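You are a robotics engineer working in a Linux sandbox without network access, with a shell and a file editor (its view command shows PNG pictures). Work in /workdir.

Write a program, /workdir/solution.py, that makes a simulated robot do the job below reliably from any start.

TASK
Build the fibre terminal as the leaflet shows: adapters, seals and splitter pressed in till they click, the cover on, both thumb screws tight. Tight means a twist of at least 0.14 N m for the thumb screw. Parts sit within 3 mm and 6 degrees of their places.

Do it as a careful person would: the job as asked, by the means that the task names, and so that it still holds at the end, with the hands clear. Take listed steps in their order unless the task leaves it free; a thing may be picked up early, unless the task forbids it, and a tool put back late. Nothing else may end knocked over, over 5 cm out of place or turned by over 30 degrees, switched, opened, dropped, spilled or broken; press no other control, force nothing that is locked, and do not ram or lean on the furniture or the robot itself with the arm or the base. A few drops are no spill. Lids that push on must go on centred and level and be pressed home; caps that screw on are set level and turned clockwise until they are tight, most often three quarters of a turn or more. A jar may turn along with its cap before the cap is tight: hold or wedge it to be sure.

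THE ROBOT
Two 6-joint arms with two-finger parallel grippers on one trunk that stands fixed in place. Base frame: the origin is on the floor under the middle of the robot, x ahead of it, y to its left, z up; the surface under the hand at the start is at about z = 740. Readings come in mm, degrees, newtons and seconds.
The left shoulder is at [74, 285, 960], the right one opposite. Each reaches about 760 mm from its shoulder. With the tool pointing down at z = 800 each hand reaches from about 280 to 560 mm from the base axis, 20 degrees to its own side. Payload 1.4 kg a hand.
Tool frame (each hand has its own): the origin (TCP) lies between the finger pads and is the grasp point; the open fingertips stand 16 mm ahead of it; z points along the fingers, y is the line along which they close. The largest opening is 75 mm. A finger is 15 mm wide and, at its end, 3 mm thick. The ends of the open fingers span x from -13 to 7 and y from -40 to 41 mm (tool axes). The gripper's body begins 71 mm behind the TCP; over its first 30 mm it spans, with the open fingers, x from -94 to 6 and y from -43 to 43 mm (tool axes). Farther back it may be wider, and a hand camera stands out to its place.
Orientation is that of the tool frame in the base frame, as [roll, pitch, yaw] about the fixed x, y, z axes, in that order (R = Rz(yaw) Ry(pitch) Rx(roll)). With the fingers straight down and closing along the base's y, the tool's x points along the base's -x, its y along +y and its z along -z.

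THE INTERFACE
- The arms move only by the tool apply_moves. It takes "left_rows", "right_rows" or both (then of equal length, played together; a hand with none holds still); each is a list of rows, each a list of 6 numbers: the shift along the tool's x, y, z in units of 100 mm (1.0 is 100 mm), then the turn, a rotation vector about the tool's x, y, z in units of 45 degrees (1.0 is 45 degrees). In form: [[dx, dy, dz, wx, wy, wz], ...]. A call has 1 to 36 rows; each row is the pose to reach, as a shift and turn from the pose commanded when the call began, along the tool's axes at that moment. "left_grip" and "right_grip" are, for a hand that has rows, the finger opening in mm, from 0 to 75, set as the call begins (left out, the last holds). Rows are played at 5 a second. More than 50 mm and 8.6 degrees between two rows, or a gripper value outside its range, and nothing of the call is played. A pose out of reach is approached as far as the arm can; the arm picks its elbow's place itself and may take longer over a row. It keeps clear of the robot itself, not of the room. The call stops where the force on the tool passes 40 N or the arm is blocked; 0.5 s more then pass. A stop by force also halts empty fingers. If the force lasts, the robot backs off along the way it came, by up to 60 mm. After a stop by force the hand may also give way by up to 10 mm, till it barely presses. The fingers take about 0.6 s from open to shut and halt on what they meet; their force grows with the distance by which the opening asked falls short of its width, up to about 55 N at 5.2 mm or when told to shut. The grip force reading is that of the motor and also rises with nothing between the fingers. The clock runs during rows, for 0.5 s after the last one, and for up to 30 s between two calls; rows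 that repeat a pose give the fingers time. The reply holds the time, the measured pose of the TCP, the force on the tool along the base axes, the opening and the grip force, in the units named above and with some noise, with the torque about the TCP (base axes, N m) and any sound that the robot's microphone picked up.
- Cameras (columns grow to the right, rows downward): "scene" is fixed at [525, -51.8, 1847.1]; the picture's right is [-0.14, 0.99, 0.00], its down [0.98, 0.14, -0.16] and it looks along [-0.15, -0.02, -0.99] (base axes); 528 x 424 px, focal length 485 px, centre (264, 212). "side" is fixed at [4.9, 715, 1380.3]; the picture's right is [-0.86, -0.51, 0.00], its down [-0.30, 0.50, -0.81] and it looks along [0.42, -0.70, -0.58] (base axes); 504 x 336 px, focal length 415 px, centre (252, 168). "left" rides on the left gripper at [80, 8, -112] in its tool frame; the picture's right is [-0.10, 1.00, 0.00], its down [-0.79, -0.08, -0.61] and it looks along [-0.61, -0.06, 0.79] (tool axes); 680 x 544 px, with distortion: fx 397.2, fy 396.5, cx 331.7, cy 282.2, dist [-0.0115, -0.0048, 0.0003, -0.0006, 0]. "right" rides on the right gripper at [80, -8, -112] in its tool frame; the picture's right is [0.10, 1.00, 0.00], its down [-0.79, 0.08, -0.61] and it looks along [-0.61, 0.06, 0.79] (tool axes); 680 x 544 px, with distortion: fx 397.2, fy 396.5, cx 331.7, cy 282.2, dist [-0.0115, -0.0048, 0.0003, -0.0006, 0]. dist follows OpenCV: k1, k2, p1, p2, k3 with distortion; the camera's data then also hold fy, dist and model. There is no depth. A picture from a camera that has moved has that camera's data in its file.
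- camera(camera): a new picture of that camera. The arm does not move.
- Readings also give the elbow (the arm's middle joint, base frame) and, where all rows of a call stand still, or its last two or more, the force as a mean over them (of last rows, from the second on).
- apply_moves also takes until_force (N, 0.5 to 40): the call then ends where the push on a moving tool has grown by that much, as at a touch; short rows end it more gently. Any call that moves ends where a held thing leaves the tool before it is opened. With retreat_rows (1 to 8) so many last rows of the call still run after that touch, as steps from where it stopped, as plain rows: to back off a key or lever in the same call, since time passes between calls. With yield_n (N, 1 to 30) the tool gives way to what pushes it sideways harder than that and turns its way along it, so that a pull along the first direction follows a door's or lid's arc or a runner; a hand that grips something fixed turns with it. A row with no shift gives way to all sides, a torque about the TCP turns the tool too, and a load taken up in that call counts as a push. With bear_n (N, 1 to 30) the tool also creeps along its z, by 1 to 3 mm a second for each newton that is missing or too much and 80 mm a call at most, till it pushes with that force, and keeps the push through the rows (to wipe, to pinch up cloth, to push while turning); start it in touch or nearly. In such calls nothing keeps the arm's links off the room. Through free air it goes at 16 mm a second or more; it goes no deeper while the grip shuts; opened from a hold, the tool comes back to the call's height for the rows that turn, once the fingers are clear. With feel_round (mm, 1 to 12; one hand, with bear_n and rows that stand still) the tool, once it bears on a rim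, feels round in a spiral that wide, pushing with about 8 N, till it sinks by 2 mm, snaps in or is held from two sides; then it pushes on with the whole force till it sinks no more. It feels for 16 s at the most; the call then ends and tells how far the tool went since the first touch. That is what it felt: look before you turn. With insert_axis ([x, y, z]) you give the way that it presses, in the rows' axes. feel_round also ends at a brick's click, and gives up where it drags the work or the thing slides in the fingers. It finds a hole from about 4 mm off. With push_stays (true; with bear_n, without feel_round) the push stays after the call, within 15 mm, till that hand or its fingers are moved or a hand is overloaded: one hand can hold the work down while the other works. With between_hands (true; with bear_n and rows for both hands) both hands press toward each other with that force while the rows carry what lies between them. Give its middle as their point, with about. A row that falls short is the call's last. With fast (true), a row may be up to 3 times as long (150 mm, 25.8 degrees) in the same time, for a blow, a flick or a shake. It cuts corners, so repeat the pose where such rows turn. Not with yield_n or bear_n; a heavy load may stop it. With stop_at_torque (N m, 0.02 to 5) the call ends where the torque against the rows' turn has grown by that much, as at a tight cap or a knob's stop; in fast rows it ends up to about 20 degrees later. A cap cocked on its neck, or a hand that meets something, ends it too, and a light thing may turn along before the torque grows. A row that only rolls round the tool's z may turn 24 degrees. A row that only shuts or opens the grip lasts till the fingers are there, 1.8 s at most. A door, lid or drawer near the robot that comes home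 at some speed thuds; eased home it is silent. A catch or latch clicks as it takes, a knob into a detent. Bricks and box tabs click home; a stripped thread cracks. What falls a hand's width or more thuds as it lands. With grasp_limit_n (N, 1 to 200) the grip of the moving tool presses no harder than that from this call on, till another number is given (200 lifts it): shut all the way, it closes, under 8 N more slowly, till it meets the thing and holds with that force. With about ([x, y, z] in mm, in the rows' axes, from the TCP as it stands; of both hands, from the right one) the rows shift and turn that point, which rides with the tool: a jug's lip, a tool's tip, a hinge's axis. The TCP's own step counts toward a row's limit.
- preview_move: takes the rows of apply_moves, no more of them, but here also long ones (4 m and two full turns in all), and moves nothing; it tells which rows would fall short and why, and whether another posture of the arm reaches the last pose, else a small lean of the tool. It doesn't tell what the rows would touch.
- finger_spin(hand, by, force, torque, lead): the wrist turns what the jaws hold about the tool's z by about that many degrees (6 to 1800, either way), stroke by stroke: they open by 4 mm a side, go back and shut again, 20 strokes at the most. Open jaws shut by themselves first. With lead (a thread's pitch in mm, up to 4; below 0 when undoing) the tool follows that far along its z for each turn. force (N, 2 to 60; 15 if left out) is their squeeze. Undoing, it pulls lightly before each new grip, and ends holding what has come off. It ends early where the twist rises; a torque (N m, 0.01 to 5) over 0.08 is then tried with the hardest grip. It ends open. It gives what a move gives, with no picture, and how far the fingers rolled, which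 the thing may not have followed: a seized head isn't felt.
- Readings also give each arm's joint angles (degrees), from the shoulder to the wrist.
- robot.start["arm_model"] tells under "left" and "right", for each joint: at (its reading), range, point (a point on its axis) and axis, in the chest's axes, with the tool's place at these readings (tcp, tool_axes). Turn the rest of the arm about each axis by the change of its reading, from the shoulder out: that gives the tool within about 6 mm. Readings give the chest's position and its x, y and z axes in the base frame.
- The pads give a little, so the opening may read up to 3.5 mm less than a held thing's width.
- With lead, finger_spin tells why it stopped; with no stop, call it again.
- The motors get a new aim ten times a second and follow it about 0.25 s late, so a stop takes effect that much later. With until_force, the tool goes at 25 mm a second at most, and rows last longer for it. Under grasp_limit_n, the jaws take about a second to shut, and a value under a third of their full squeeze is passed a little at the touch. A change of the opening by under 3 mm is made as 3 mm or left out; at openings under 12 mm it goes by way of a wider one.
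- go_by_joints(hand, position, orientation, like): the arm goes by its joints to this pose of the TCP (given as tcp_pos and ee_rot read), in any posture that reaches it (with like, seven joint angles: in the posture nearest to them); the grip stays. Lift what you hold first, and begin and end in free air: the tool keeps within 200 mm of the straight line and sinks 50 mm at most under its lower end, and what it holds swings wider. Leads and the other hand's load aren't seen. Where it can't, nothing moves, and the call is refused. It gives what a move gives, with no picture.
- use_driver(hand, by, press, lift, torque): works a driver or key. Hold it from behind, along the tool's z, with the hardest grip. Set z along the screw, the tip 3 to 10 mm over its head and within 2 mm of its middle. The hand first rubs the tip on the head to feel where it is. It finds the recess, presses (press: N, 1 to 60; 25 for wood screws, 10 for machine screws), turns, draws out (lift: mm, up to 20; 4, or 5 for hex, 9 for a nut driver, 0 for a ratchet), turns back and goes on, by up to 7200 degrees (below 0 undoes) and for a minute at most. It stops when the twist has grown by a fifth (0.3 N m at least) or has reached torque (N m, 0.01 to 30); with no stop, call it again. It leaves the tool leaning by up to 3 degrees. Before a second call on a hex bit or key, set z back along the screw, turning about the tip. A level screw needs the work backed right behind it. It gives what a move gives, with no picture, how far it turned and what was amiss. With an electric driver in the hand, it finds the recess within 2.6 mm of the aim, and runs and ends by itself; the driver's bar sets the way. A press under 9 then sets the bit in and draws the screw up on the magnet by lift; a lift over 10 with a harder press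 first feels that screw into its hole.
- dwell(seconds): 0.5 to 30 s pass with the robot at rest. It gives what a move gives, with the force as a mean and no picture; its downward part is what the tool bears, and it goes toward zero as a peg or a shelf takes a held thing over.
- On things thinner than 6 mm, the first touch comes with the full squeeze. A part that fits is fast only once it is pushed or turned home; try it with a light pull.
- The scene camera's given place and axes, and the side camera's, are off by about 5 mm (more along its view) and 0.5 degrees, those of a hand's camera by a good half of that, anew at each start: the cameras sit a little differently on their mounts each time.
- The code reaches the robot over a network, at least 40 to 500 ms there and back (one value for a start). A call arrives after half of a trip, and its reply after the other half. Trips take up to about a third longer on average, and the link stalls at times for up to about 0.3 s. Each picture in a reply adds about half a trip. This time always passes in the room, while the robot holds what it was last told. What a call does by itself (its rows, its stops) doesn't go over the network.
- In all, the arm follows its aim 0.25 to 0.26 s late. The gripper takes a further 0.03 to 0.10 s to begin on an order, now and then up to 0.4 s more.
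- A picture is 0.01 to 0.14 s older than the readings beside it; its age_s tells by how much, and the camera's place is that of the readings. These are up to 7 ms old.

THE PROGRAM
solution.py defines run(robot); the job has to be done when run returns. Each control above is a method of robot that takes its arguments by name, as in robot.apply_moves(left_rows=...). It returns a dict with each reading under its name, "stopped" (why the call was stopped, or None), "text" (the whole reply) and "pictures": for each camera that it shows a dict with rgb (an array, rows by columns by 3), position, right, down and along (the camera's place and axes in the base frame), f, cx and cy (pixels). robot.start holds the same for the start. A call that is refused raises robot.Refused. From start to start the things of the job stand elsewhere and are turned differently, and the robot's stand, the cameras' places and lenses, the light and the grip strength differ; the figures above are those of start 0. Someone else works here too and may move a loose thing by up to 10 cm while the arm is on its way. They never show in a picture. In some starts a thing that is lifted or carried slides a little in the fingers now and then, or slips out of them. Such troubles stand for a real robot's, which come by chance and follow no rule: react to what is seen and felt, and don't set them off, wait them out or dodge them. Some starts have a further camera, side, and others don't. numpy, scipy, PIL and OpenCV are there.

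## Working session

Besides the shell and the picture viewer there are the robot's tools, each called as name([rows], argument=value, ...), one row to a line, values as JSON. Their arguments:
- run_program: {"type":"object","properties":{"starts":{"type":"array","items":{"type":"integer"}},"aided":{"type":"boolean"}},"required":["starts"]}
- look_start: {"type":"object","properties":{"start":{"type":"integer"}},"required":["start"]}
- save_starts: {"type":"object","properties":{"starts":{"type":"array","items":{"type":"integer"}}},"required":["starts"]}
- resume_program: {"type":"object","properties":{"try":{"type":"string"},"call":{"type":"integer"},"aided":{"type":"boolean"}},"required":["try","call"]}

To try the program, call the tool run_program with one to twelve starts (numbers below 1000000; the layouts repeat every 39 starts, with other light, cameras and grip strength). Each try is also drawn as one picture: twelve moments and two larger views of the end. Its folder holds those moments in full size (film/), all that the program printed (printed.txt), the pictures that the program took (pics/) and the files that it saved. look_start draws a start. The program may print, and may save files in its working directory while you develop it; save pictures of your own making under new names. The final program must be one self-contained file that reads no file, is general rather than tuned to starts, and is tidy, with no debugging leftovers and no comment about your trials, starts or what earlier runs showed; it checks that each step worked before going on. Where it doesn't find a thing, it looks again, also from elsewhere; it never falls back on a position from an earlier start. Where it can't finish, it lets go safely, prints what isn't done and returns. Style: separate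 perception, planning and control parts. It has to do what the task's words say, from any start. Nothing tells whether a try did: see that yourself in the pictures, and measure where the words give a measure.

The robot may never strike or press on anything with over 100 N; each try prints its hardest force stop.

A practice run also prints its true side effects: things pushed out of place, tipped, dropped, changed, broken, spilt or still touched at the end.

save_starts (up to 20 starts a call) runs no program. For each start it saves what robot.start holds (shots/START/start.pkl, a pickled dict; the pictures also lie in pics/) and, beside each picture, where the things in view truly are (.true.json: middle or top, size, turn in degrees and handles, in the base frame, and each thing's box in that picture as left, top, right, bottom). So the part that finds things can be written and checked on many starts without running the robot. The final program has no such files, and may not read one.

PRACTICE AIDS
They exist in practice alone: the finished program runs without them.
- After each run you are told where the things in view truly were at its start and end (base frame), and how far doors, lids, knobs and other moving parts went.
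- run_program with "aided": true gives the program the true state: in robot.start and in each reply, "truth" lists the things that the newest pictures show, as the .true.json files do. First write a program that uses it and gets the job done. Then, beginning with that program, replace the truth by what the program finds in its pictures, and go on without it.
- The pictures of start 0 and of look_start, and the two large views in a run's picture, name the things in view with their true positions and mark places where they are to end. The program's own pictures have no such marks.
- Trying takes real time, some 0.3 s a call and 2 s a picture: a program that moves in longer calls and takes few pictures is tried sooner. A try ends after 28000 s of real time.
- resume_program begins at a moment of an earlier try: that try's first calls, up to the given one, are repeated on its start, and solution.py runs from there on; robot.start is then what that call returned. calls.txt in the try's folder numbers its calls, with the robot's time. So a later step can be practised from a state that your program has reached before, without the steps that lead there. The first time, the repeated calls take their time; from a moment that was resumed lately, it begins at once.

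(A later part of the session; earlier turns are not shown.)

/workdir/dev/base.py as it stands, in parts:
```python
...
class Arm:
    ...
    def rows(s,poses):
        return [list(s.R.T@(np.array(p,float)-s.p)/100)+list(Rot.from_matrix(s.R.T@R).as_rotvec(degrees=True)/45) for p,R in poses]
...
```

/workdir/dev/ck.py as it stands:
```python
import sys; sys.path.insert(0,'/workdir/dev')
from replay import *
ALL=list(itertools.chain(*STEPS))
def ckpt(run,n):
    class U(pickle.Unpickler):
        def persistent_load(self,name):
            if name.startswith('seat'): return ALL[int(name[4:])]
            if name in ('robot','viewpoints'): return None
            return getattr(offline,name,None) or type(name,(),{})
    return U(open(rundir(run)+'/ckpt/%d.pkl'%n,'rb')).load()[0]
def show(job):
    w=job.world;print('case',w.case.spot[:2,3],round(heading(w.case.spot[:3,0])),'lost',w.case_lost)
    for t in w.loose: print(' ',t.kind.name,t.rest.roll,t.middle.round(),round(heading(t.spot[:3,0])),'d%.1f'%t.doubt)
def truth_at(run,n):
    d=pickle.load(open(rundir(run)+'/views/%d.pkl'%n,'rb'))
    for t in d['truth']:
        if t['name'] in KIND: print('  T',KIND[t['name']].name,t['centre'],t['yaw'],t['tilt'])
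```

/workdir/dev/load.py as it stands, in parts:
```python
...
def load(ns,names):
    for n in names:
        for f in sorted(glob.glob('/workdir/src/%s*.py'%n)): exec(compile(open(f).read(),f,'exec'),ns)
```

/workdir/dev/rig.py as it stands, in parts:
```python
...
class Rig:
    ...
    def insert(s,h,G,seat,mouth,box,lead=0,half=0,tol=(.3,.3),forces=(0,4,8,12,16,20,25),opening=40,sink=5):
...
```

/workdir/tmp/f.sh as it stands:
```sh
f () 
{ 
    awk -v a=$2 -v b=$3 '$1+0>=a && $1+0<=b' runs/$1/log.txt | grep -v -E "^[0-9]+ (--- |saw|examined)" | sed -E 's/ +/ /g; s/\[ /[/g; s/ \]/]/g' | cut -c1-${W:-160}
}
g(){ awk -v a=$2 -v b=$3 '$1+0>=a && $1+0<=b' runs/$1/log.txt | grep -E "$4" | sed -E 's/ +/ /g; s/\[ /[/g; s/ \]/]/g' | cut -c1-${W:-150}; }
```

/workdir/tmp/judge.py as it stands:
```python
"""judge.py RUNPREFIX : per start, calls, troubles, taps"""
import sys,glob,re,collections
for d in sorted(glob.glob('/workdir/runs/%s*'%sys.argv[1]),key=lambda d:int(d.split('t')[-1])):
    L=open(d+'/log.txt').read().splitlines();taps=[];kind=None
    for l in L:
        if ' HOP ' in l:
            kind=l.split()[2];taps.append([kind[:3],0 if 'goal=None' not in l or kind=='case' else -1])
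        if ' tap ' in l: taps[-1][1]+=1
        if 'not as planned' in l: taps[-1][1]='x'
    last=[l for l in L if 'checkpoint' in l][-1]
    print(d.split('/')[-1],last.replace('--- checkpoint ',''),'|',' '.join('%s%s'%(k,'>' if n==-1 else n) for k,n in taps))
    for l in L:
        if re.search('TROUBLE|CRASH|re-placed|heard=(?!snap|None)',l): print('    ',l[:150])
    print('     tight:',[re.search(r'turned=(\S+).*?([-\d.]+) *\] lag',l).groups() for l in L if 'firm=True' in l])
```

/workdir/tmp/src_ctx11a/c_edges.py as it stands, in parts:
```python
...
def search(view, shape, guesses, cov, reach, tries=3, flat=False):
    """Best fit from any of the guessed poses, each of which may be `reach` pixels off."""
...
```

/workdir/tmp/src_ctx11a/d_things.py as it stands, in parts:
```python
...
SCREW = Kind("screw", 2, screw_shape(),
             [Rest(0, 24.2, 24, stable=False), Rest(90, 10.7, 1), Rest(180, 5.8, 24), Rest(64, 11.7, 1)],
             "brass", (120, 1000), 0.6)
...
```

```bash
cd /workdir; cat > tmp/e1.py <<'E'
import sys,glob,re,pickle,os
import numpy as np
for d in sorted(sum([glob.glob('/workdir/runs/%s*'%a) for a in sys.argv[1:]],[])):
    if not os.path.exists(d+'/log.txt'): continue
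    L=open(d+'/log.txt').read().splitlines()
    marks=[(int(l.split()[0]),l.split()[2][:3] if ' HOP ' in l else 'SCR'+l.split()[2][0]+re.sub(r'\s+',',',re.search(r'yaws=\[ *(.*?) *\]',l).group(1))) for l in L if ' HOP ' in l or ' SCREW ' in l]
    ns=sorted(int(os.path.basename(f)[:-4]) for f in glob.glob(d+'/views/*.pkl'))
    el={n:pickle.load(open(d+'/views/%d.pkl'%n,'rb'))['joints'][2] for n in ns}
    out=[]
    for (a,k),(b,_) in zip(marks,marks[1:]+[(99999,0)]):
        e=[el[n] for n in ns if a<n<=b]
        if e and (min(e)<42 or k[0]=='S'): out.append('%s:%d'%(k,min(e)))
    print(d.split('/')[-1],' '.join(out))
E
python tmp/e1.py 039 040 042
```

```text
039_start22 sea:35 spo:40 scr:32 SCRl88.98,-146.02:78 SCRr151.41,-83.59:77
039_start23 ada:38 ada:36 spl:37 SCRr116.14,-118.86:114 SCRr136.8,-98.2:111
039_start24 ada:38 dec:31 SCRl97.82,-137.18:93 SCRr157.48,-77.52:76
039_start26 ada:40 SCRl99.44,-135.56:108 SCRl83.59,8.59:69
039_start27 ada:40 spo:36 scr:37
039_start28 SCRr152.65,-77.35:82 SCRr134.36,-100.64:95
040_start29 spo:41 SCRr135.16,-99.84:107 SCRr112.83,-122.17:113
040_start31 cov:26 sea:33 SCRl79.86,-155.14:84 SCRr143.43,-91.57:78
040_start32 SCRr129.98,-105.02:83 SCRr127.5,-107.5:123
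040_start34 ada:33 ada:32 cap:36 dec:36 SCRr138.98,-96.02:99 SCRr153.41,-76.59:75
040_start35 cas:33 ada:38 spo:35 SCRr111.24,-118.76:98 SCRr130.74,-104.26:94
040_start36 ada:37
042_start37 SCRr152.3,62.3:69 SCRr136.44,-93.56:94
042_start38 SCRr21.6,-83.4:32 SCRr138.76,-96.24:102
042_start44 cov:40 cov:37 SCRr131.15,-103.85:97 SCRr148.21,-86.79:81
042_start66 ada:41 spo:40 SCRl97.48,-137.52:96 SCRr157.64,-72.36:75
042_start73 sea:31 cap:37 cov:40 SCRr8.48,-81.52:33 SCRr-11.73,-76.73:32 SCRr-6.59,-81.59:34
042_start75 sea:37 spo:34 SCRr160.9,-74.1:116 SCRr153.56,-81.44:76
```

```bash
cd /workdir; . tmp/f.sh; W=170; f 042_start44 180 330 | grep -v " rest " | head -70; cat src/l_terrain.py
```

```text
181 held seal v181 q=0.74 unmoved=0.75 off=[0.42 -0.01 -0.14 -0.03 2.13 0.01] seen=[0.79 0.02 -0.63 -0.07 2.42 0.]
184 held seal v184 q=0.82 unmoved=0.67 off=[1.14 0.06 -1.03 -0.1 2.53 0.09] seen=[1.14 0.06 -1.03 -0.1 2.53 0.09]
184 case v184 quality=0.86 n=259 doubt=1.53 off=[1.02 -0.72 1.46 0.27 -0.55 0.04]
186 down seal off=[-0.28 -0.38 1. 0.05 0.01 -0.07]
190 case v190 quality=0.84 n=283 doubt=0.55 off=[-0.16 0.19 0.27 0.13 -0.15 0.01]
190 HOP case left cost=3.79 at=[602.57 90.36 760.] rolls=[0 0] tilt=24.0 askew=False goal=None to=[540. -30.]
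193 case v193 quality=0.84 n=666 doubt=1.46 off=[-0.15 -0.51 -0.58 -0.03 0.06 -0.06]
196 case v196 quality=0.8 n=209 doubt=1.42 off=[-1.24 0.07 -0.45 0.1 0.31 -0.04]
199 case v199 quality=0.7 n=468 doubt=1.2 off=[-0.32 -2.67 -0.45 -0.44 -0.05 -0.1]
202 case v202 quality=0.63 n=463 doubt=0.75 off=[0.45 0.92 0.61 0. -0.08 0.06]
207 gripped case width=2.6 due=3 off=[1.16 0.26 0.38 -0. 0. -0.07]
208 REPLY heard=None stopped=stopped in row 5 (left hand): the held thing left the tool; the commanded pose is now the measured one
208 TROUBLE the left arm stopped short: stopped in row 5 (left hand): the held thing left the tool; the commanded pose is now the measured one
214 case v214 quality=0.81 n=661 doubt=4.5 off=[-9.25 3.24 0.12 -0.08 -0.04 -0.48]
214 HOP case left cost=3.74 at=[594.06 94. 760.] rolls=[0 0] tilt=12.0 askew=False goal=None to=[480. -60.]
217 case v217 quality=0.83 n=609 doubt=1.64 off=[-1.28 -0.28 -0.61 -0.12 0.1 -0.29]
223 case v223 quality=0.75 n=485 doubt=1.45 off=[-0.44 -0.22 -0.7 -0.37 -0. 0.09]
226 case v226 quality=0.69 n=474 doubt=0.75 off=[0.14 0.54 0.33 0.11 -0.13 -0.01]
231 gripped case width=2.6 due=3 off=[0.74 0.65 0.45 0.05 -0.24 0.14]
234 held case v234 q=0.67 unmoved=0.67 off=[-0.7 -0.02 0.47 0.2 0.06 0.22] seen=[-0.66 -0.05 0.41 0.24 0.09 0.23]
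237 held case v237 q=0.68 unmoved=0.67 off=[-0.7 -0.02 0.47 0.2 0.06 0.22] seen=[-0.66 -0.05 0.52 0.31 0.09 0.23]
239 down case off=[-2.75 0.44 0.7 0.44 0.58 -0.1]
243 case v243 quality=0.76 n=501 doubt=8.45 off=[-3.77 0.38 -0.51 -0.35 0.14 0.08]
243 HOP case right cost=0.2 at=[477.42 -60.04 760.] rolls=[0 0] tilt=0.0 askew=False goal=0 to=[460. -140.]
246 case v246 quality=0.85 n=728 doubt=1.5 off=[0.09 -0.14 0.43 -0.06 0.07 0.01]
249 case v249 quality=0.85 n=558 doubt=1.36 off=[-0.86 -0.72 -0.02 -0.02 0.27 -0.01]
255 case v255 quality=0.82 n=508 doubt=1.75 off=[0.13 1.05 0.5 -0.07 -0.15 -0.03]
259 case v259 quality=0.76 n=461 doubt=0.76 off=[0.22 0.14 0.33 -0.04 -0.13 -0.01]
264 gripped case width=2.6 due=3 off=[-0.22 -0.53 0.23 0.02 0.06 0.25]
267 held case v267 q=0.68 unmoved=0.68 off=[1.54 -0.03 0.72 0.11 0.12 -0.08] seen=[1.49 -0.01 0.81 0.13 0.06 -0.09]
270 held case v270 q=0.73 unmoved=0.72 off=[1.54 -0.03 0.72 0.11 0.12 -0.08] seen=[1.48 -0.05 0.86 0.19 0.08 -0.07]
272 down case off=[-1.55 -3.13 11.37 -0.7 0.04 -0.16]
272 TROUBLE something lies where the case is to go
274 TROUBLE in recovery there is no room to set the case down
276 TROUBLE in recovery there is no room to set the case down
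278 TROUBLE in recovery there is no room to set the case down
278 === PHASE assemble
278 HOP adapter right cost=0.0 at=[492.66 -306.07 745.3] rolls=[0 0] tilt=0.0 askew=False goal=0 to=[442.01 -136.65]
281 held case v281 q=0.2 unmoved=0.2 off=[1.54 -0.03 0.72 0.11 0.12 -0.08] seen=[3.19 0.63 -6.74 0.35 2.16 0.05]
286 held case v286 q=0.22 unmoved=0.19 off=[1.54 -0.03 0.72 0.11 0.12 -0.08] seen=[1.03 -0.81 5.47 0.15 -0.1 -0.28]
289 gripped adapter width=26.4 due=27.4 off=[-0.53 0.81 -0.55 0.23 0.29 -0.03]
292 held adapter v292 q=0.74 unmoved=0.7 off=[-0.03 -0.13 -0.22 0.11 0.55 -0.05] seen=[-0.73 -0.12 0.93 0.18 0.78 0.04]
292 case v292 quality=0.78 n=452 doubt=7.52 off=[-48.8 -88.27 -0.87 -0.25 0.67 75.41]
292 case re-placed
295 held adapter v295 q=0.87 unmoved=0.84 off=[-0.03 -0.13 -0.22 0.11 0.55 -0.05] seen=[-0.42 -0.01 0.47 -0.19 0.52 -0.25]
295 case v295 quality=0.8 n=646 doubt=4.44 off=[0. -0.53 0.03 -0.11 0.28 0.08]
301 held adapter v301 q=0.88 unmoved=0.86 off=[-0.03 -0.13 -0.22 0.11 0.55 -0.05] seen=[0.02 -0.15 -0.18 0.18 0.54 -0.06]
301 case v301 quality=0.71 n=535 doubt=1.04 off=[-0.69 0.05 -0.3 0.01 0.16 -0.17]
314 tap nudge=[2.4 0.] after=[1.59 0.3 -2.46]
318 press force=4 off=[-0.33 1.42 5.15] read=[4.9 1.9 5.8] heard=None
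319 press force=8 off=[-0.78 1.58 3.77] read=[2.6 0.5 8.6] heard=None
320 press force=12 off=[-0.8 1.83 2.3] read=[0.9 0.3 12.6] heard=None
321 REPLY heard=snap stopped=None
321 press force=16 off=[-1.23 1.8 -2.5] read=[1.8 0.6 14.6] heard=snap
322 pressed offset=[0.77 -0.13 -0.29] clicked=True entered=True
327 case v327 quality=0.76 n=582 doubt=4.36 off=[-0.56 0.5 -0.23 -0.03 0.28 0.04]
327 in seat adapter q=0.84 n=160 off=[0.26 0.02 0.26 0.97 -0.26 0.37] top=0.52
327 HOP adapter right cost=0.06 at=[496.78 -357.75 745.6] rolls=[0 0] tilt=0.0 askew=False goal=0 to=[518.4 -173.32]
330 case v330 quality=0.79 n=442 doubt=1.97 off=[-1.01 -0.36 -1.24 -0.12 0.38 0.07]
# =============================================================================
# Planning: room for the hands
# =============================================================================

LEAFLET_NEAREST, LEAFLET_SLOPE, LEAFLET_HEIGHT = 560.0, 3.5, 280.0
TRUNK_FRONT = 200.0
# Points of the hand in the tool frame: its body, camera and wrist, and those that must stay ahead of the trunk.
BODY = np.concatenate([lattice((-94, -50, -125), (7, 50, -71), 17)[3::4], corners((-94, -50, -125), (7, 50, -71)),
                       carry(shift(80, 0, -112) @ turn(1, -38), corners((-17, -25, -30), (17, 25, 5))),
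                       lattice((20, 0, -125), (60, 0, -125), 20), [-44, 0, -200] + 70 * turns(12)[:, :3, 0]])
SIGHT_LINE = np.linspace((6, 0, 0), (80, 0, -112), 13)
HAND_ENDS = np.array([(0, 0, 0), (80, 0, -112), (-94, 43, -85), (-94, -43, -85), (-44, 0, -166), (-44, 0, -240)], float)


@lru_cache(maxsize=32)
def finger_points(opening):
    sections, points = np.array(FINGER[::-1], float), []
    for z in (16, 11, 6, 0, -6, -13, -22, -34, -46, -58):
        back, front, thickness = (np.interp(z, sections[:, 0], column) for column in sections.T[1:])
        for x in np.linspace(back, front, 3 if z > 10 else 5):
            points += [(x, side * (opening / 2 + thickness), z) for side in (-1, 1)]
            points += [(x, side * opening / 2, z) for side in (-1, 1) if z > 10]
    return np.array(points)


def box_points(points):
    """Points that fill the box round these, closely enough to feel any obstacle."""
    return lattice(points.min(0), points.max(0), 18)


def spread_out(poses, points):
    """The points under each pose of a stack."""
    poses = poses.astype(np.float32)
    return np.asarray(points, np.float32) @ poses[:, :3, :3].transpose(0, 2, 1) + poses[:, None, :3, 3]


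class Terrain:
    """Heights of all that stands on the table, and the part of the table where things may be set down."""

    def __init__(self, world, without=()):
        self.height, self.widened = np.full(CHART_SIZE, TABLE, np.float32), {}
        table = world.table | grown(world.trodden | footprint(world.case.points), 6)
        leaflet = footprint(GRID[table]) & ~table & (GRID[..., 0] > LEAFLET_NEAREST)
        leaflet = grown(largest(grown(leaflet, -20)), 24)
        depth = np.cumsum(np.maximum.accumulate(leaflet, 0), 0) * CELL
        self.height += np.minimum(LEAFLET_SLOPE * depth, LEAFLET_HEIGHT)
        self.taken = (depth > 0) | world.unclear
        for thing in world.things:
            if thing not in without:
                self.taken |= footprint(thing.points)
                for hull in thing.kind.shape.hulls:
                    hull = carry(thing.pose, hull)
                    np.maximum(self.height, footprint(hull) * np.float32(hull[:, 2].max()), out=self.height)
        # The floor can look like the table, so nothing is set down farther out than things have been seen to lie.
        trodden = GRID[world.trodden | footprint(world.case.points)]
        within = np.all((GRID >= trodden.min(0)) & (GRID <= trodden.max(0)), -1)
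        self.ground = footprint(trodden) | (within & grown(footprint(trodden), 50) & grown(grown(table, 10), -16))

    def clearance(self, poses, points, margin):
        """For each pose, how high its lowest point is over all that lies within the margin sideways."""
        if margin not in self.widened:
            self.widened[margin] = cv2.dilate(self.height, disc(margin))
        points = spread_out(poses, points)
        return (points[..., 2] - self.widened[margin][cells(points)]).min(1)

    def vacant(self, spots, kind, rest, margin, charted=True):
        """On which spots the thing would lie on charted table, with this margin to all else. Small ones may roll."""
        free = ((self.ground if kind.pattern else grown(self.ground, -20)) | (not charted)) & ~grown(self.taken, margin)
        outline = box_points(carry(kind.lying(rest), kind.points) * [1, 1, 0])
        vacant = free[cells(spots[:, :3, 3])]
        vacant[vacant] = free[cells(spread_out(spots[vacant], outline))].all(1)
        return vacant


def has_room(world, kind, rest, spot):
    """Whether a thing of this kind can be set down on the spot."""
    itself = [thing for thing in world.things if thing.kind is kind and kind.pattern]
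    return Terrain(world, itself).vacant(spot[None], kind, rest, 3, charted=False)[0]
```

```bash
cd /workdir; cat tmp/s10.py; python tmp/s10.py 042_start44 246 259 267 270 281 292; python - <<'E'
import sys; sys.path.insert(0,'dev')
from ck import *
np.set_printoptions(linewidth=200,suppress=True,precision=1)
show(ckpt('042_start44',243))
E
. tmp/f.sh; g 042_start44 0 280 "HOP|case place"
```

```text
import sys; sys.path.insert(0,'/workdir/dev')
from replay import *
run=sys.argv[1];ims=[]
for n in map(int,sys.argv[2:]):
    v=view(run,n);im=bgr(v)[:470].copy();cv2.putText(im,str(n),(3,20),0,0.8,(0,0,255),2);ims.append(cv2.resize(im,None,fx=0.75,fy=0.75,interpolation=cv2.INTER_AREA))
while len(ims)%3: ims.append(ims[0]*0)
cv2.imwrite('/workdir/tmp/a.png',np.vstack([np.hstack(ims[k:k+3]) for k in range(0,len(ims),3)]))
case [477.4 -60. ] 15 lost False
  adapter 0 [416. 163. 745.] 17 d2.3
  adapter 0 [ 493. -306.  745.] 25 d2.2
  capsule 0 [ 436. -272.  748.] 0 d2.8
  holder 0 [429.  56. 741.] 90 d3.0
  seal 90 [382.  95. 746.] 8 d3.0
  cover 0 [632. 295. 752.] 145 d4.6
  deck 0 [459. 330. 750.] 97 d3.5
  adapter 0 [ 497. -358.  746.] 25 d2.5
  spool 0 [ 738. -210.  748.] 0 d4.6
  adapter 0 [ 539. -289.  745.] 90 d2.3
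  splitter 0 [ 560. -330.  749.] 15 d2.3
  screw 90 [471. 130. 751.] -15 d2.3
  screw 90 [ 435. -330.  752.] -14 d2.3
  seal 0 [479. 193. 748.] 0 d2.5
68 case place rough=35.27 cost=1170.95 present=6089.84 at=[460. -220.] yaw=-90.0
68 case place rough=36.0 cost=1159.57 present=6089.84 at=[460. -160.] yaw=-90.0
68 case place rough=36.37 cost=1208.7 present=6089.84 at=[480. -240.] yaw=-60.0
68 case place rough=37.98 cost=1177.78 present=6089.84 at=[500. -260.] yaw=-90.0
68 case place rough=40.01 cost=1172.63 present=6089.84 at=[480. -180.] yaw=-60.0
68 case place rough=41.73 cost=1183.99 present=6089.84 at=[460. -220.] yaw=90.0
68 case place rough=41.95 cost=1156.28 present=6089.84 at=[460. -140.] yaw=90.0
68 case place rough=43.09 cost=2153.27 present=6089.84 at=[480. -240.] yaw=120.0
68 case place rough=44.43 cost=1188.73 present=6089.84 at=[500. -260.] yaw=90.0
68 case place rough=46.8 cost=1184.45 present=6089.84 at=[480. -180.] yaw=120.0
68 case place rough=49.58 cost=1181.15 present=6089.84 at=[480. -200.] yaw=-120.0
68 case place rough=53.98 cost=1188.18 present=6089.84 at=[480. -200.] yaw=60.0
68 HOP adapter right cost=3.14 at=[490.21 -235.83 744.36] rolls=[0 0] tilt=0.0 askew=False goal=None to=[540. -290.]
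92 HOP splitter right cost=4.36 at=[430.7 -70.97 747.34] rolls=[0 0] tilt=12.0 askew=False goal=None to=[560. -330.]
114 HOP screw left cost=3.97 at=[505.95 -39.14 750.14] rolls=[90 90] tilt=24.0 askew=False goal=None to=[470. 130.]
141 HOP screw right cost=3.45 at=[516.7 -106.46 750.61] rolls=[90 90] tilt=12.0 askew=False goal=None to=[440. -330.]
166 HOP seal left cost=4.07 at=[493.18 -180.95 746.82] rolls=[90 0] tilt=45.0 askew=False goal=None to=[480. 190.]
190 HOP case left cost=3.79 at=[602.57 90.36 760.] rolls=[0 0] tilt=24.0 askew=False goal=None to=[540. -30.]
214 HOP case left cost=3.74 at=[594.06 94. 760.] rolls=[0 0] tilt=12.0 askew=False goal=None to=[480. -60.]
243 HOP case right cost=0.2 at=[477.42 -60.04 760.] rolls=[0 0] tilt=0.0 askew=False goal=0 to=[460. -140.]
278 HOP adapter right cost=0.0 at=[492.66 -306.07 745.3] rolls=[0 0] tilt=0.0 askew=False goal=0 to=[442.01 -136.65]
```

View /workdir/tmp/a.png

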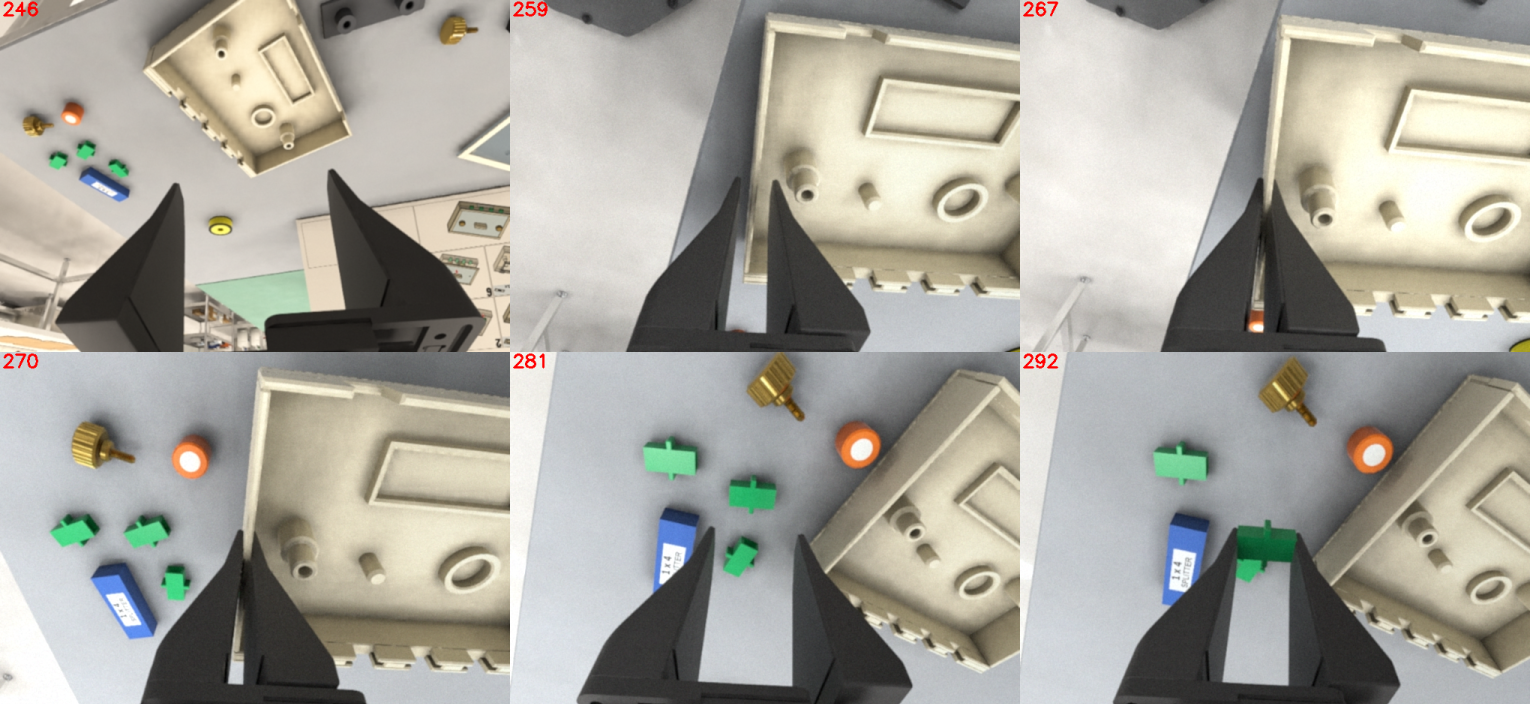

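```bash
cd /workdir; . tmp/f.sh; W=125; for r in 042_start73 042_start66 042_start44; do echo == $r; awk '/ HOP /{on=($3=="seal" && $0 !~ /goal=None/)} on' runs/$r/log.txt | grep -E "HOP|tap|deeper|pressed|in seat|TROUBLE" | sed -E 's/ +/ /g; s/\[ /[/g; s/ \]/]/g; s/cost=.*rolls/rolls/' | cut -c1-110; done
```

```text
== 042_start73
355 HOP seal right rolls=[0 0] tilt=0.0 askew=False goal=1 to=[506.83 -118.3]
379 tap nudge=[3.7 0.] after=[3.23 1. -1.38]
380 deeper after=[3.3 0.91 -1.26]
393 tap nudge=[3.7 0.99] after=[2.96 1.03 -1.43]
394 deeper after=[3.25 0.37 -0.42]
399 tap nudge=[3.7 -0.99] after=[4.13 -1.26 -1.25]
400 deeper after=[4.17 -1.36 -1.16]
414 tap nudge=[5.1 0.5] after=[5.1 1.03 -3.36]
423 pressed offset=[1.73 0.34 -1.26] clicked=True entered=True
427 in seat seal q=0.89 n=120 off=[-0.1 -0.28 0.28 -1.23 -1.63 0.34] top=0.74
450 HOP seal right rolls=[0 0] tilt=12.0 askew=False goal=0 to=[508.54 1.85]
486 tap nudge=[3.7 0.] after=[3.52 -0.76 -0.46]
494 tap nudge=[3.7 0.99] after=[3.53 0.69 -1.75]
495 deeper after=[3.52 0.69 -1.95]
501 tap nudge=[3.7 -0.99] after=[3.62 -0.82 -0.4]
509 tap nudge=[5.1 0.5] after=[4.95 1.84 -0.93]
521 tap nudge=[2.3 -0.5] after=[2.47 -0.84 -0.58]
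532 tap nudge=[5.1 -0.5] after=[4.74 -0.86 -0.18]
538 tap nudge=[2.3 0.5] after=[0.45 -0.16 -1.12]
545 tap nudge=[3.7 1.98] after=[5.01 2.68 -0.12]
550 tap nudge=[3.7 -1.98] after=[3.43 -3.66 -0.04]
559 tap nudge=[6.5 0.] after=[6.27 0.09 -0.79]
569 tap nudge=[0.9 0.] after=[-0.08 1.61 -0.93]
576 tap nudge=[5.38 1.53] after=[5.79 1.04 -0.9]
587 tap nudge=[2.02 -1.53] after=[2.11 -1.39 0.23]
594 tap nudge=[5.38 -1.53] after=[5.87 -1.93 -0.38]
611 tap nudge=[2.02 1.53] after=[1.38 2.84 0.49]
612 TROUBLE the seal does not enter its seat
623 HOP seal right rolls=[0 0] tilt=12.0 askew=False goal=0 to=[506.93 1.48]
651 tap nudge=[3.7 0.] after=[2.31 0.3 -1.36]
652 deeper after=[2.22 0.13 -1.51]
658 tap nudge=[3.7 0.99] after=[2.54 1.19 -1.18]
664 tap nudge=[3.7 -0.99] after=[3.53 -1.47 -0.47]
672 tap nudge=[5.1 0.5] after=[4.65 0.44 -2.51]
680 pressed offset=[0.16 -0.72 14.43] clicked=False entered=False
690 tap nudge=[2.3 -0.5] after=[1.99 0.34 -1.26]
691 deeper after=[2.06 0.22 -1.26]
708 tap nudge=[5.1 -0.5] after=[6.93 -2.42 -1.91]
709 deeper after=[7.69 -2.79 -1.82]
717 tap nudge=[2.3 0.5] after=[1.58 0.59 -0.26]
731 tap nudge=[3.7 1.98] after=[3.97 0.32 -3.21]
740 pressed offset=[4.71 -5.04 -0.79] clicked=True entered=True
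745 in seat seal q=0.92 n=105 off=[-0.65 -0.05 -0.07 -0.42 -1.48 0.39] top=0.26
== 042_start66
373 HOP seal right rolls=[0 0] tilt=12.0 askew=False goal=1 to=[467.99 4.78]
398 tap nudge=[3.7 0.] after=[4.1 -0.73 0.01]
408 tap nudge=[3.7 0.99] after=[3. 1.36 -0.88]
414 tap nudge=[3.7 -0.99] after=[3.76 -1.61 0.68]
420 tap nudge=[5.1 0.5] after=[5.43 0.34 -0.75]
427 tap nudge=[2.3 -0.5] after=[2.78 -0.78 0.36]
439 tap nudge=[5.1 -0.5] after=[6.18 -2.21 -1.26]
440 deeper after=[6.15 -2.22 -1.38]
452 tap nudge=[2.3 0.5] after=[1.9 1.44 -0.64]
462 tap nudge=[3.7 1.98] after=[3.84 1.2 -4.45]
470 pressed offset=[-0.15 0.96 -0.99] clicked=True entered=True
474 in seat seal q=0.89 n=105 off=[-0.46 -0.25 0.16 -0.79 -0.81 1.23] top=0.4
517 HOP seal left rolls=[0 0] tilt=0.0 askew=False goal=0 to=[499.67 118.16]
544 tap nudge=[3.7 0.] after=[3.36 -0.86 -5.85]
554 pressed offset=[0.19 0.05 -0.83] clicked=True entered=True
559 in seat seal q=0.85 n=122 off=[0.37 -0.36 -0.28 -1.13 1.21 0.2] top=0.08
== 042_start44
500 HOP seal left rolls=[0 0] tilt=12.0 askew=False goal=1 to=[385.11 -95.24]
525 tap nudge=[3.7 0.] after=[4.18 0.01 -1.43]
526 deeper after=[4.01 -0.1 -2.18]
533 tap nudge=[3.7 0.99] after=[3.85 0.45 -0.6]
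541 tap nudge=[3.7 -0.99] after=[3.69 -0.68 -2.18]
542 deeper after=[3.81 -0.52 -1.92]
548 tap nudge=[5.1 0.5] after=[4.63 0.35 -1.38]
549 deeper after=[4.52 0.25 -1.93]
555 tap nudge=[2.3 -0.5] after=[1.87 -0.09 -1.39]
556 deeper after=[1.84 -0.11 -1.37]
569 tap nudge=[5.1 -0.5] after=[4.87 -1.53 -0.18]
579 tap nudge=[2.3 0.5] after=[2.17 0.28 -0.97]
587 tap nudge=[3.7 1.98] after=[3.54 0.85 -1.45]
588 deeper after=[3.58 0.85 -1.35]
598 tap nudge=[3.7 -1.98] after=[4.37 -1.19 -1.13]
607 tap nudge=[6.5 0.] after=[5.81 -0.42 -3.73]
616 pressed offset=[2.71 0.1 -2.17] clicked=True entered=True
620 in seat seal q=0.86 n=105 off=[-0.82 0.27 -0.61 0.84 -2.05 -0.11] top=-0.12
652 HOP seal right rolls=[0 0] tilt=0.0 askew=False goal=0 to=[384.79 -212.17]
678 tap nudge=[3.7 0.] after=[3.27 0.46 -3.15]
687 pressed offset=[-0.14 1.16 -2.33] clicked=True entered=True
691 in seat seal q=0.88 n=120 off=[0.37 0.34 -0.66 0.65 2.18 0.04] top=-0.17
```

```bash
cd /workdir; python tmp/judge.py 04 2>/dev/null | grep -v "^  " | cut -d'|' -f2; python tmp/judge.py 042 | grep -v "^  " | cut -d'|' -f2;python tmp/judge.py 039 | grep -v "^  " | cut -d'|' -f2; cat runs/0{39,40,42}*/log.txt | grep " held " | sed -E 's/.* held (\w+) v[0-9]+ q=([0-9.]+) unmoved=([0-9.]+).*/\1 \2 \3/' | awk '{n[$1]++; if ($2<0.45 && $3<0.45) b[$1]++} END{for(k in n) print k, n[k], b[k]+0}'
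```

```text
 ada> scr> cas0 ada1 ada2 adax ada> ada1 ada1 sea> sea2 sea> sea> sea3 cap1 spo> spo1 spl1 dec> dec1 cov> cov3 scr1 scr1
 spo> scr> sea> covx cov> cov> cas0 ada3 ada3 ada3 ada1 sea1 sea> sea4 cap1 spo1 spl1 dec0 dec1 cov1 scr1 scr> scrx scrx scrx scrx scr4
 ada> ada> cap> cas0 ada1 ada1 ada1 ada1 sea> sea1 sea> sea> sea1 cap3 spo1 spl1 dec> dec1 cov> cov5 scr> scr1 scr> scr1
 spl> cas0 ada2 ada3 ada1 ada1 sea> sea1 sea> sea1 capx cap1 spo> spo1 spl1 dec1 cov1 scr2 scr> scr1
 scr> cas0 ada1 ada3 ada1 ada2 sea> sea4 sea> sea> sea1 cap> cap1 spo1 spl> spl1 dec1 cov> cov1 scr1 scr> scr1
 ada> spl> scr> scr> sea> cas0 cas0 cas0 ada1 ada2 ada1 ada> ada1 sea10 seax seax sea> sea1 cap3 spo> spo0 spo1 spl1 dec> dec1 cov> cov> cov> cov7 scr1 scr1
 sea> cov> dec> cas0 ada1 ada1 ada1 ada2 sea> sea8 sea> sea> sea1 cap1 spo1 spl> spl1 dec1 cov1 scr1 scr> scr1
 cas0 ada1 adax ada1 ada> ada3 ada2 sea> sea4 sea> sea15 sea8 cap> cap2 spo1 spl1 dec1 cov1 cov2 scr1 scrx scr1
 ada> ada> cas0 ada1 ada1 ada3 ada1 sea> sea1 sea> sea> sea1 cap2 spo1 spl1 dec2 cov1 scr> scr1 scr> scr1
 ada> cas0 ada1 ada4 ada1 ada1 sea> sea1 sea> sea2 cap1 spo1 spl2 dec1 cov1 scr1 scr1
 spo> ada> cas0 ada2 ada2 ada2 adax ada3 sea> sea1 sea> sea1 cap4 spo1 splx spl> spl1 dec> dec0 dec2 cov> cov2 scr> scr1 scr> scr1
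 cov> dec> cas0 ada6 ada3 ada1 ada> ada1 seax sea> sea4 sea> sea> sea1 cap10 spo2 spl> spl1 dec1 cov2 scr1 scr> scr1
 cas0 adax ada2 ada1 ada3 ada1 sea> sea1 sea> sea> sea3 cap> cap3 spo1 spl> spl1 dec1 cov> cov1 scr1 scr> scr3
 sea> cov> dec> cas0 ada1 ada1 ada1 ada2 sea> sea1 seax seax seax seax seax seax sea> sea> sea6 cap1 spo1 spl> spl1 dec1 cov1 scr0 scr> scr1
 ada> ada> spl> scr> cas0 ada1 ada1 ada1 ada2 sea> sea1 sea> sea> sea1 cap> cap1 spo1 spl1 dec1 cov> cov1 scr1 scr2
715 2 0
capsule 109 0
208 2 0
987 2 0
622 2 0
splitter 72 0
614 2 0
spool 82 0
deck 86 0
787 2 0
case 40 2
adapter 295 7
seal 257 0
screw 188 0
cover 151 0
```

```bash
cd /workdir; cat > tmp/e2.py <<'E'
import sys,glob,re,os
kind=sys.argv[1];rows=[]
for d in sorted(sum([glob.glob('/workdir/runs/%s*'%a) for a in sys.argv[2:]],[])):
    if not os.path.exists(d+'/log.txt'): continue
    cur=None
    for l in open(d+'/log.txt'):
        if ' HOP ' in l:
            cur=None
            if l.split()[2]==kind and 'goal=None' not in l:
                cur=dict(run=d.split('/')[-1],n=l.split()[0],hand=l.split()[3],tilt=float(re.search(r'tilt=(\S+)',l).group(1)),taps=[],held=None);rows.append(cur)
        if cur is None: continue
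        if ' tap ' in l: cur['taps'].append(re.sub(r'\s+',',',re.search(r'nudge=\[ *(.*?) *\]',l).group(1)))
        if ' held ' in l: cur['held']=re.sub(r'\s+',' ',re.search(r'off=\[ *(.*?) *\]',l).group(1))+' '+re.search(r' q=\S+',l).group(0)
for r in sorted(rows,key=lambda r:r['tilt']):
    if r['taps']: print(r['run'],r['n'],r['hand'][0],r['tilt'],len(r['taps']),r['taps'][-1],'|',r['held'])
E
python tmp/e2.py seal 038 039 04; cat tmp/s9.py
```

```text
038_start17 343 r -24.0 5 2.3,-0.5 | -2.38 -0.17 5.1 0.64 0.55 -0.07  q=0.99
042_start75 455 l -12.0 1 3.7,0. | -0.21 -0.01 -0.61 0.06 1.72 0.29  q=0.95
038_start13 241 r 0.0 1 3.7,0. | -1.07 -0.09 0.02 -0.16 -0.64 -0.18  q=0.94
038_start15 325 r 0.0 4 5.1,0.5 | -0.09 0.16 -1.03 -0.41 -0.37 -0.24  q=0.93
038_start15 431 r 0.0 1 3.7,0. | -1.95 0.19 2.59 -0.63 -0.4 -0.18  q=0.86
038_start16 273 r 0.0 1 3.7,0. | -3.45 -0.02 -0.33 0.16 -1.78 -0.27  q=0.92
038_start20 287 r 0.0 1 3.7,0. | -0.3 0.12 -0.14 -0.55 -0.6 -0.51  q=0.91
038_start20 341 r 0.0 1 3.7,0. | -0.57 0.13 -0.23 -0.38 -0.14 0.01  q=0.9
038_start21 243 r 0.0 1 3.7,0. | 0.71 0.09 0.97 -0.74 -0.47 -0.41  q=0.93
038_start21 313 r 0.0 2 3.7,0.99 | -2.17 0.05 -0.23 -0.52 -0.62 -0.27  q=0.93
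039_start23 354 r 0.0 1 3.7,0. | -0.23 0.03 0.73 -0.29 -0.86 -0.24  q=0.94
039_start23 406 r 0.0 1 3.7,0. | 0.5 -0.01 0.46 -0.44 -0.46 -0.35  q=0.94
039_start24 369 l 0.0 4 5.1,0.5 | -1.69 -0.14 2.55 0.37 0.21 -0.63  q=0.84
039_start26 304 l 0.0 1 3.7,0. | -0.09 -0.09 -0.82 0.62 -0.34 0.51  q=0.89
039_start27 313 l 0.0 1 3.7,0. | 0.51 -0.29 2.92 0.38 0.15 0.48  q=0.89
039_start28 330 r 0.0 1 3.7,0. | -1.64 0.07 1.01 -0.53 -0.41 -0.15  q=0.94
040_start29 301 r 0.0 2 3.7,0.99 | -0.61 0.06 0.2 -0.57 -0.91 -0.16  q=0.96
040_start29 385 r 0.0 3 3.7,-0.99 | -0.87 0.05 -0.55 -0.41 -0.64 -0.16  q=0.98
040_start32 272 r 0.0 1 3.7,0. | -0.33 -0.01 -0.39 -0.33 -0.78 -0.06  q=0.92
040_start32 335 r 0.0 1 3.7,0. | -0.49 0.01 0.17 -0.21 -0.89 -0.53  q=0.91
040_start34 350 r 0.0 1 3.7,0. | -0.64 0.24 -0.01 -0.29 -0.54 -0.16  q=0.92
040_start34 415 r 0.0 1 3.7,0. | -0.66 0.16 1.22 -0.14 -1.18 -0.31  q=0.9
040_start35 335 r 0.0 1 3.7,0. | -1.29 0.09 -0.26 -0.45 -0.51 -0.39  q=0.91
040_start35 367 r 0.0 1 3.7,0. | -1.95 0.06 -0.17 -0.36 -0.63 -0.28  q=0.93
042_start37 341 r 0.0 1 3.7,0. | 1.73 0.04 3.38 -0.06 0.15 -0.2  q=0.92
042_start38 358 r 0.0 4 5.1,0.5 | -0.55 0.13 1.08 -0.17 -0.32 -0.24  q=0.88
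042_start44 652 r 0.0 1 3.7,0. | -2.06 0.2 0.09 -0.5 -0.2 0.05  q=0.8
042_start66 517 l 0.0 1 3.7,0. | -0.07 -0.23 -0.38 0.36 -0.97 0.66  q=0.86
042_start73 355 r 0.0 4 5.1,0.5 | -1.71 0.13 -0.06 -0.36 -0.45 -0.5  q=0.93
042_start75 363 l 0.0 1 3.7,0. | -1.88 -0.04 -1.22 0.16 -0.9 0.24  q=0.91
038_start13 312 r 12.0 1 3.7,0. | 2.96 -0.03 2.04 -0.02 -0.34 -0.2  q=0.91
038_start16 341 r 12.0 1 3.7,0. | -0.85 0.15 0.77 -0.18 -0.84 -0.06  q=0.87
038_start17 260 l 12.0 6 5.1,-0.5 | -1.14 -0.26 -0.12 0.42 0.02 0.15  q=0.81
039_start22 288 l 12.0 1 3.7,0. | 1.05 -0.1 -0.82 0.29 0.25 0.32  q=0.9
039_start24 471 r 12.0 1 3.7,0. | 0.85 0.15 0.79 -0.18 0.2 0.03  q=0.91
039_start26 378 l 12.0 3 3.7,-0.99 | 1.62 -0.22 -0.68 0.69 0.59 -0.17  q=0.83
039_start27 417 l 12.0 6 5.1,-0.5 | -1.08 -0.28 -1.05 0.36 0.53 -0.06  q=0.83
039_start28 399 r 12.0 1 3.7,0. | 3.01 0. 0.71 0.05 0.45 0.44  q=0.92
040_start31 395 l 12.0 1 3.7,0. | -1.18 -0.13 -0.72 0.26 -0.2 0.08  q=0.93
040_start31 444 r 12.0 4 5.1,0.5 | -1.21 0.11 0.43 -0.37 -0.09 0.05  q=0.87
042_start38 479 r 12.0 1 3.7,0. | -2.2 0.15 0.59 -0.32 0.01 0.12  q=0.86
042_start44 500 l 12.0 10 6.5,0. | 0.46 -0.13 -0.02 0.2 0.16 -0.37  q=0.74
042_start66 373 r 12.0 8 3.7,1.98 | -1.02 0.22 -0.5 -0.61 0.6 0.06  q=0.91
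042_start73 450 r 12.0 15 2.02,1.53 | -0.11 0.16 0.61 -0.45 -0.21 -0.11  q=0.93
042_start73 623 r 12.0 8 3.7,1.98 | 1.06 0.15 -0.19 -0.13 -0.08 0.03  q=0.89
039_start22 345 r 24.0 2 3.7,0.99 | 0.53 0.1 0.28 -0.63 -2.72 -0.05  q=0.94
042_start37 406 r 24.0 1 3.7,0. | -0.66 0.02 -0.29 -0.11 -3.82 -0.15  q=0.93
import sys,re; sys.path.insert(0,'/workdir/dev')
from replay import *
MID={'screw':15,'seal':8.22,'adapter':4.65,'spool':9,'capsule':9,'splitter':7.75,'deck':6,'cover':17.5}
kind=sys.argv[1]
for d0 in sorted(sum((glob.glob('/workdir/runs/%s*'%p) for p in sys.argv[2:]),[])):
    L=open(d0+'/log.txt').read().splitlines();cur=None;last=None;rows=[]
    for l in L:
        if ' HOP ' in l: cur=l.split()[2];rows.append([re.search(r'tilt=(\S+)',l).group(1)]) if cur==kind and 'None' not in l else None
        if ' held ' in l: last=int(l.split()[0])
        if ' tap ' in l and cur==kind: rows[-1].append(last)
    for r in rows:
        out=[]
        for n in r[1:]:
            d=pickle.load(open(d0+'/views/%d.pkl'%n,'rb'));k=KN[kind];ts=d['truth']
            if not ts: continue
            tool=d['pose']@inverse(d['mount']);P=tool@d['load'][1]
            mine=carry(inverse(d['case'])@P,(0,0,MID[kind]))
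            cs=[t for t in ts if t['name']=='terminal case'];c=[t for t in ts if KIND.get(t['name']) is k]
            if not cs or not c: continue
            C=planar(*cs[0]['centre'][:2],TABLE,cs[0]['yaw']);t=min(c,key=lambda t:np.linalg.norm(t['centre']-P[:3,3]))
            e=carry(inverse(C),np.array(t['centre']))-mine
            if np.linalg.norm(e)>20: continue
            s=np.sign((inverse(d['case'])@P)[0,0]);out.append(e*[s,s,1]);sight=(inverse(d['case'])[:3,:3]@unit(P[:3,3]-d['pose'][:3,3]))*[s,s,1]
        if out: print(d0.split('/')[-1],'tilt',r[0],'taps',len(r)-1,'err',np.mean(out,0).round(1),'sight',sight.round(1))
```

```bash
cd /workdir; for k in adapter capsule splitter spool deck cover; do echo $k; python tmp/e2.py $k 038 039 04 | awk '{n[$4]++; s[$4]+=$5; if($5>m[$4]) m[$4]=$5} END{for(t in n) printf "  tilt %s: n=%d mean=%.1f max=%d\n", t,n[t],s[t]/n[t],m[t]}' | sort -k2 -n; done; grep -h -B1 -A0 "pressed.*entered=False" runs/0{38,39,40,42}*/log.txt | grep -c pressed
```

```text
adapter
  tilt -24.0: n=1 mean=3.0 max=3
  tilt -12.0: n=3 mean=1.0 max=1
  tilt 0.0: n=59 mean=1.7 max=6
  tilt 12.0: n=24 mean=1.2 max=3
  tilt 24.0: n=8 mean=1.4 max=2
capsule
  tilt 0.0: n=22 mean=2.5 max=10
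  tilt 24.0: n=1 mean=1.0 max=1
splitter
  tilt 0.0: n=16 mean=1.1 max=2
  tilt 12.0: n=3 mean=1.0 max=1
  tilt 24.0: n=4 mean=1.2 max=2
spool
deck
cover
38Traceback (most recent call last):
  File "/workdir/tmp/e2.py", line 13, in <module>
    if ' held ' in l: cur['held']=re.sub(r'\s+',' ',re.search(r'off=\[ *(.*?) *\]',l).group(1))+' '+re.search(r' q=\S+',l).group(0)
                                                    ^^^^^^^^^^^^^^^^^^^^^^^^^^^^^^^^^^^^^^^
AttributeError: 'NoneType' object has no attribute 'group'
Traceback (most recent call last):
  File "/workdir/tmp/e2.py", line 13, in <module>
    if ' held ' in l: cur['held']=re.sub(r'\s+',' ',re.search(r'off=\[ *(.*?) *\]',l).group(1))+' '+re.search(r' q=\S+',l).group(0)
                                                    ^^^^^^^^^^^^^^^^^^^^^^^^^^^^^^^^^^^^^^^
AttributeError: 'NoneType' object has no attribute 'group'
Traceback (most recent call last):
  File "/workdir/tmp/e2.py", line 13, in <module>
    if ' held ' in l: cur['held']=re.sub(r'\s+',' ',re.search(r'off=\[ *(.*?) *\]',l).group(1))+' '+re.search(r' q=\S+',l).group(0)
                                                    ^^^^^^^^^^^^^^^^^^^^^^^^^^^^^^^^^^^^^^^
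AttributeError: 'NoneType' object has no attribute 'group'
```

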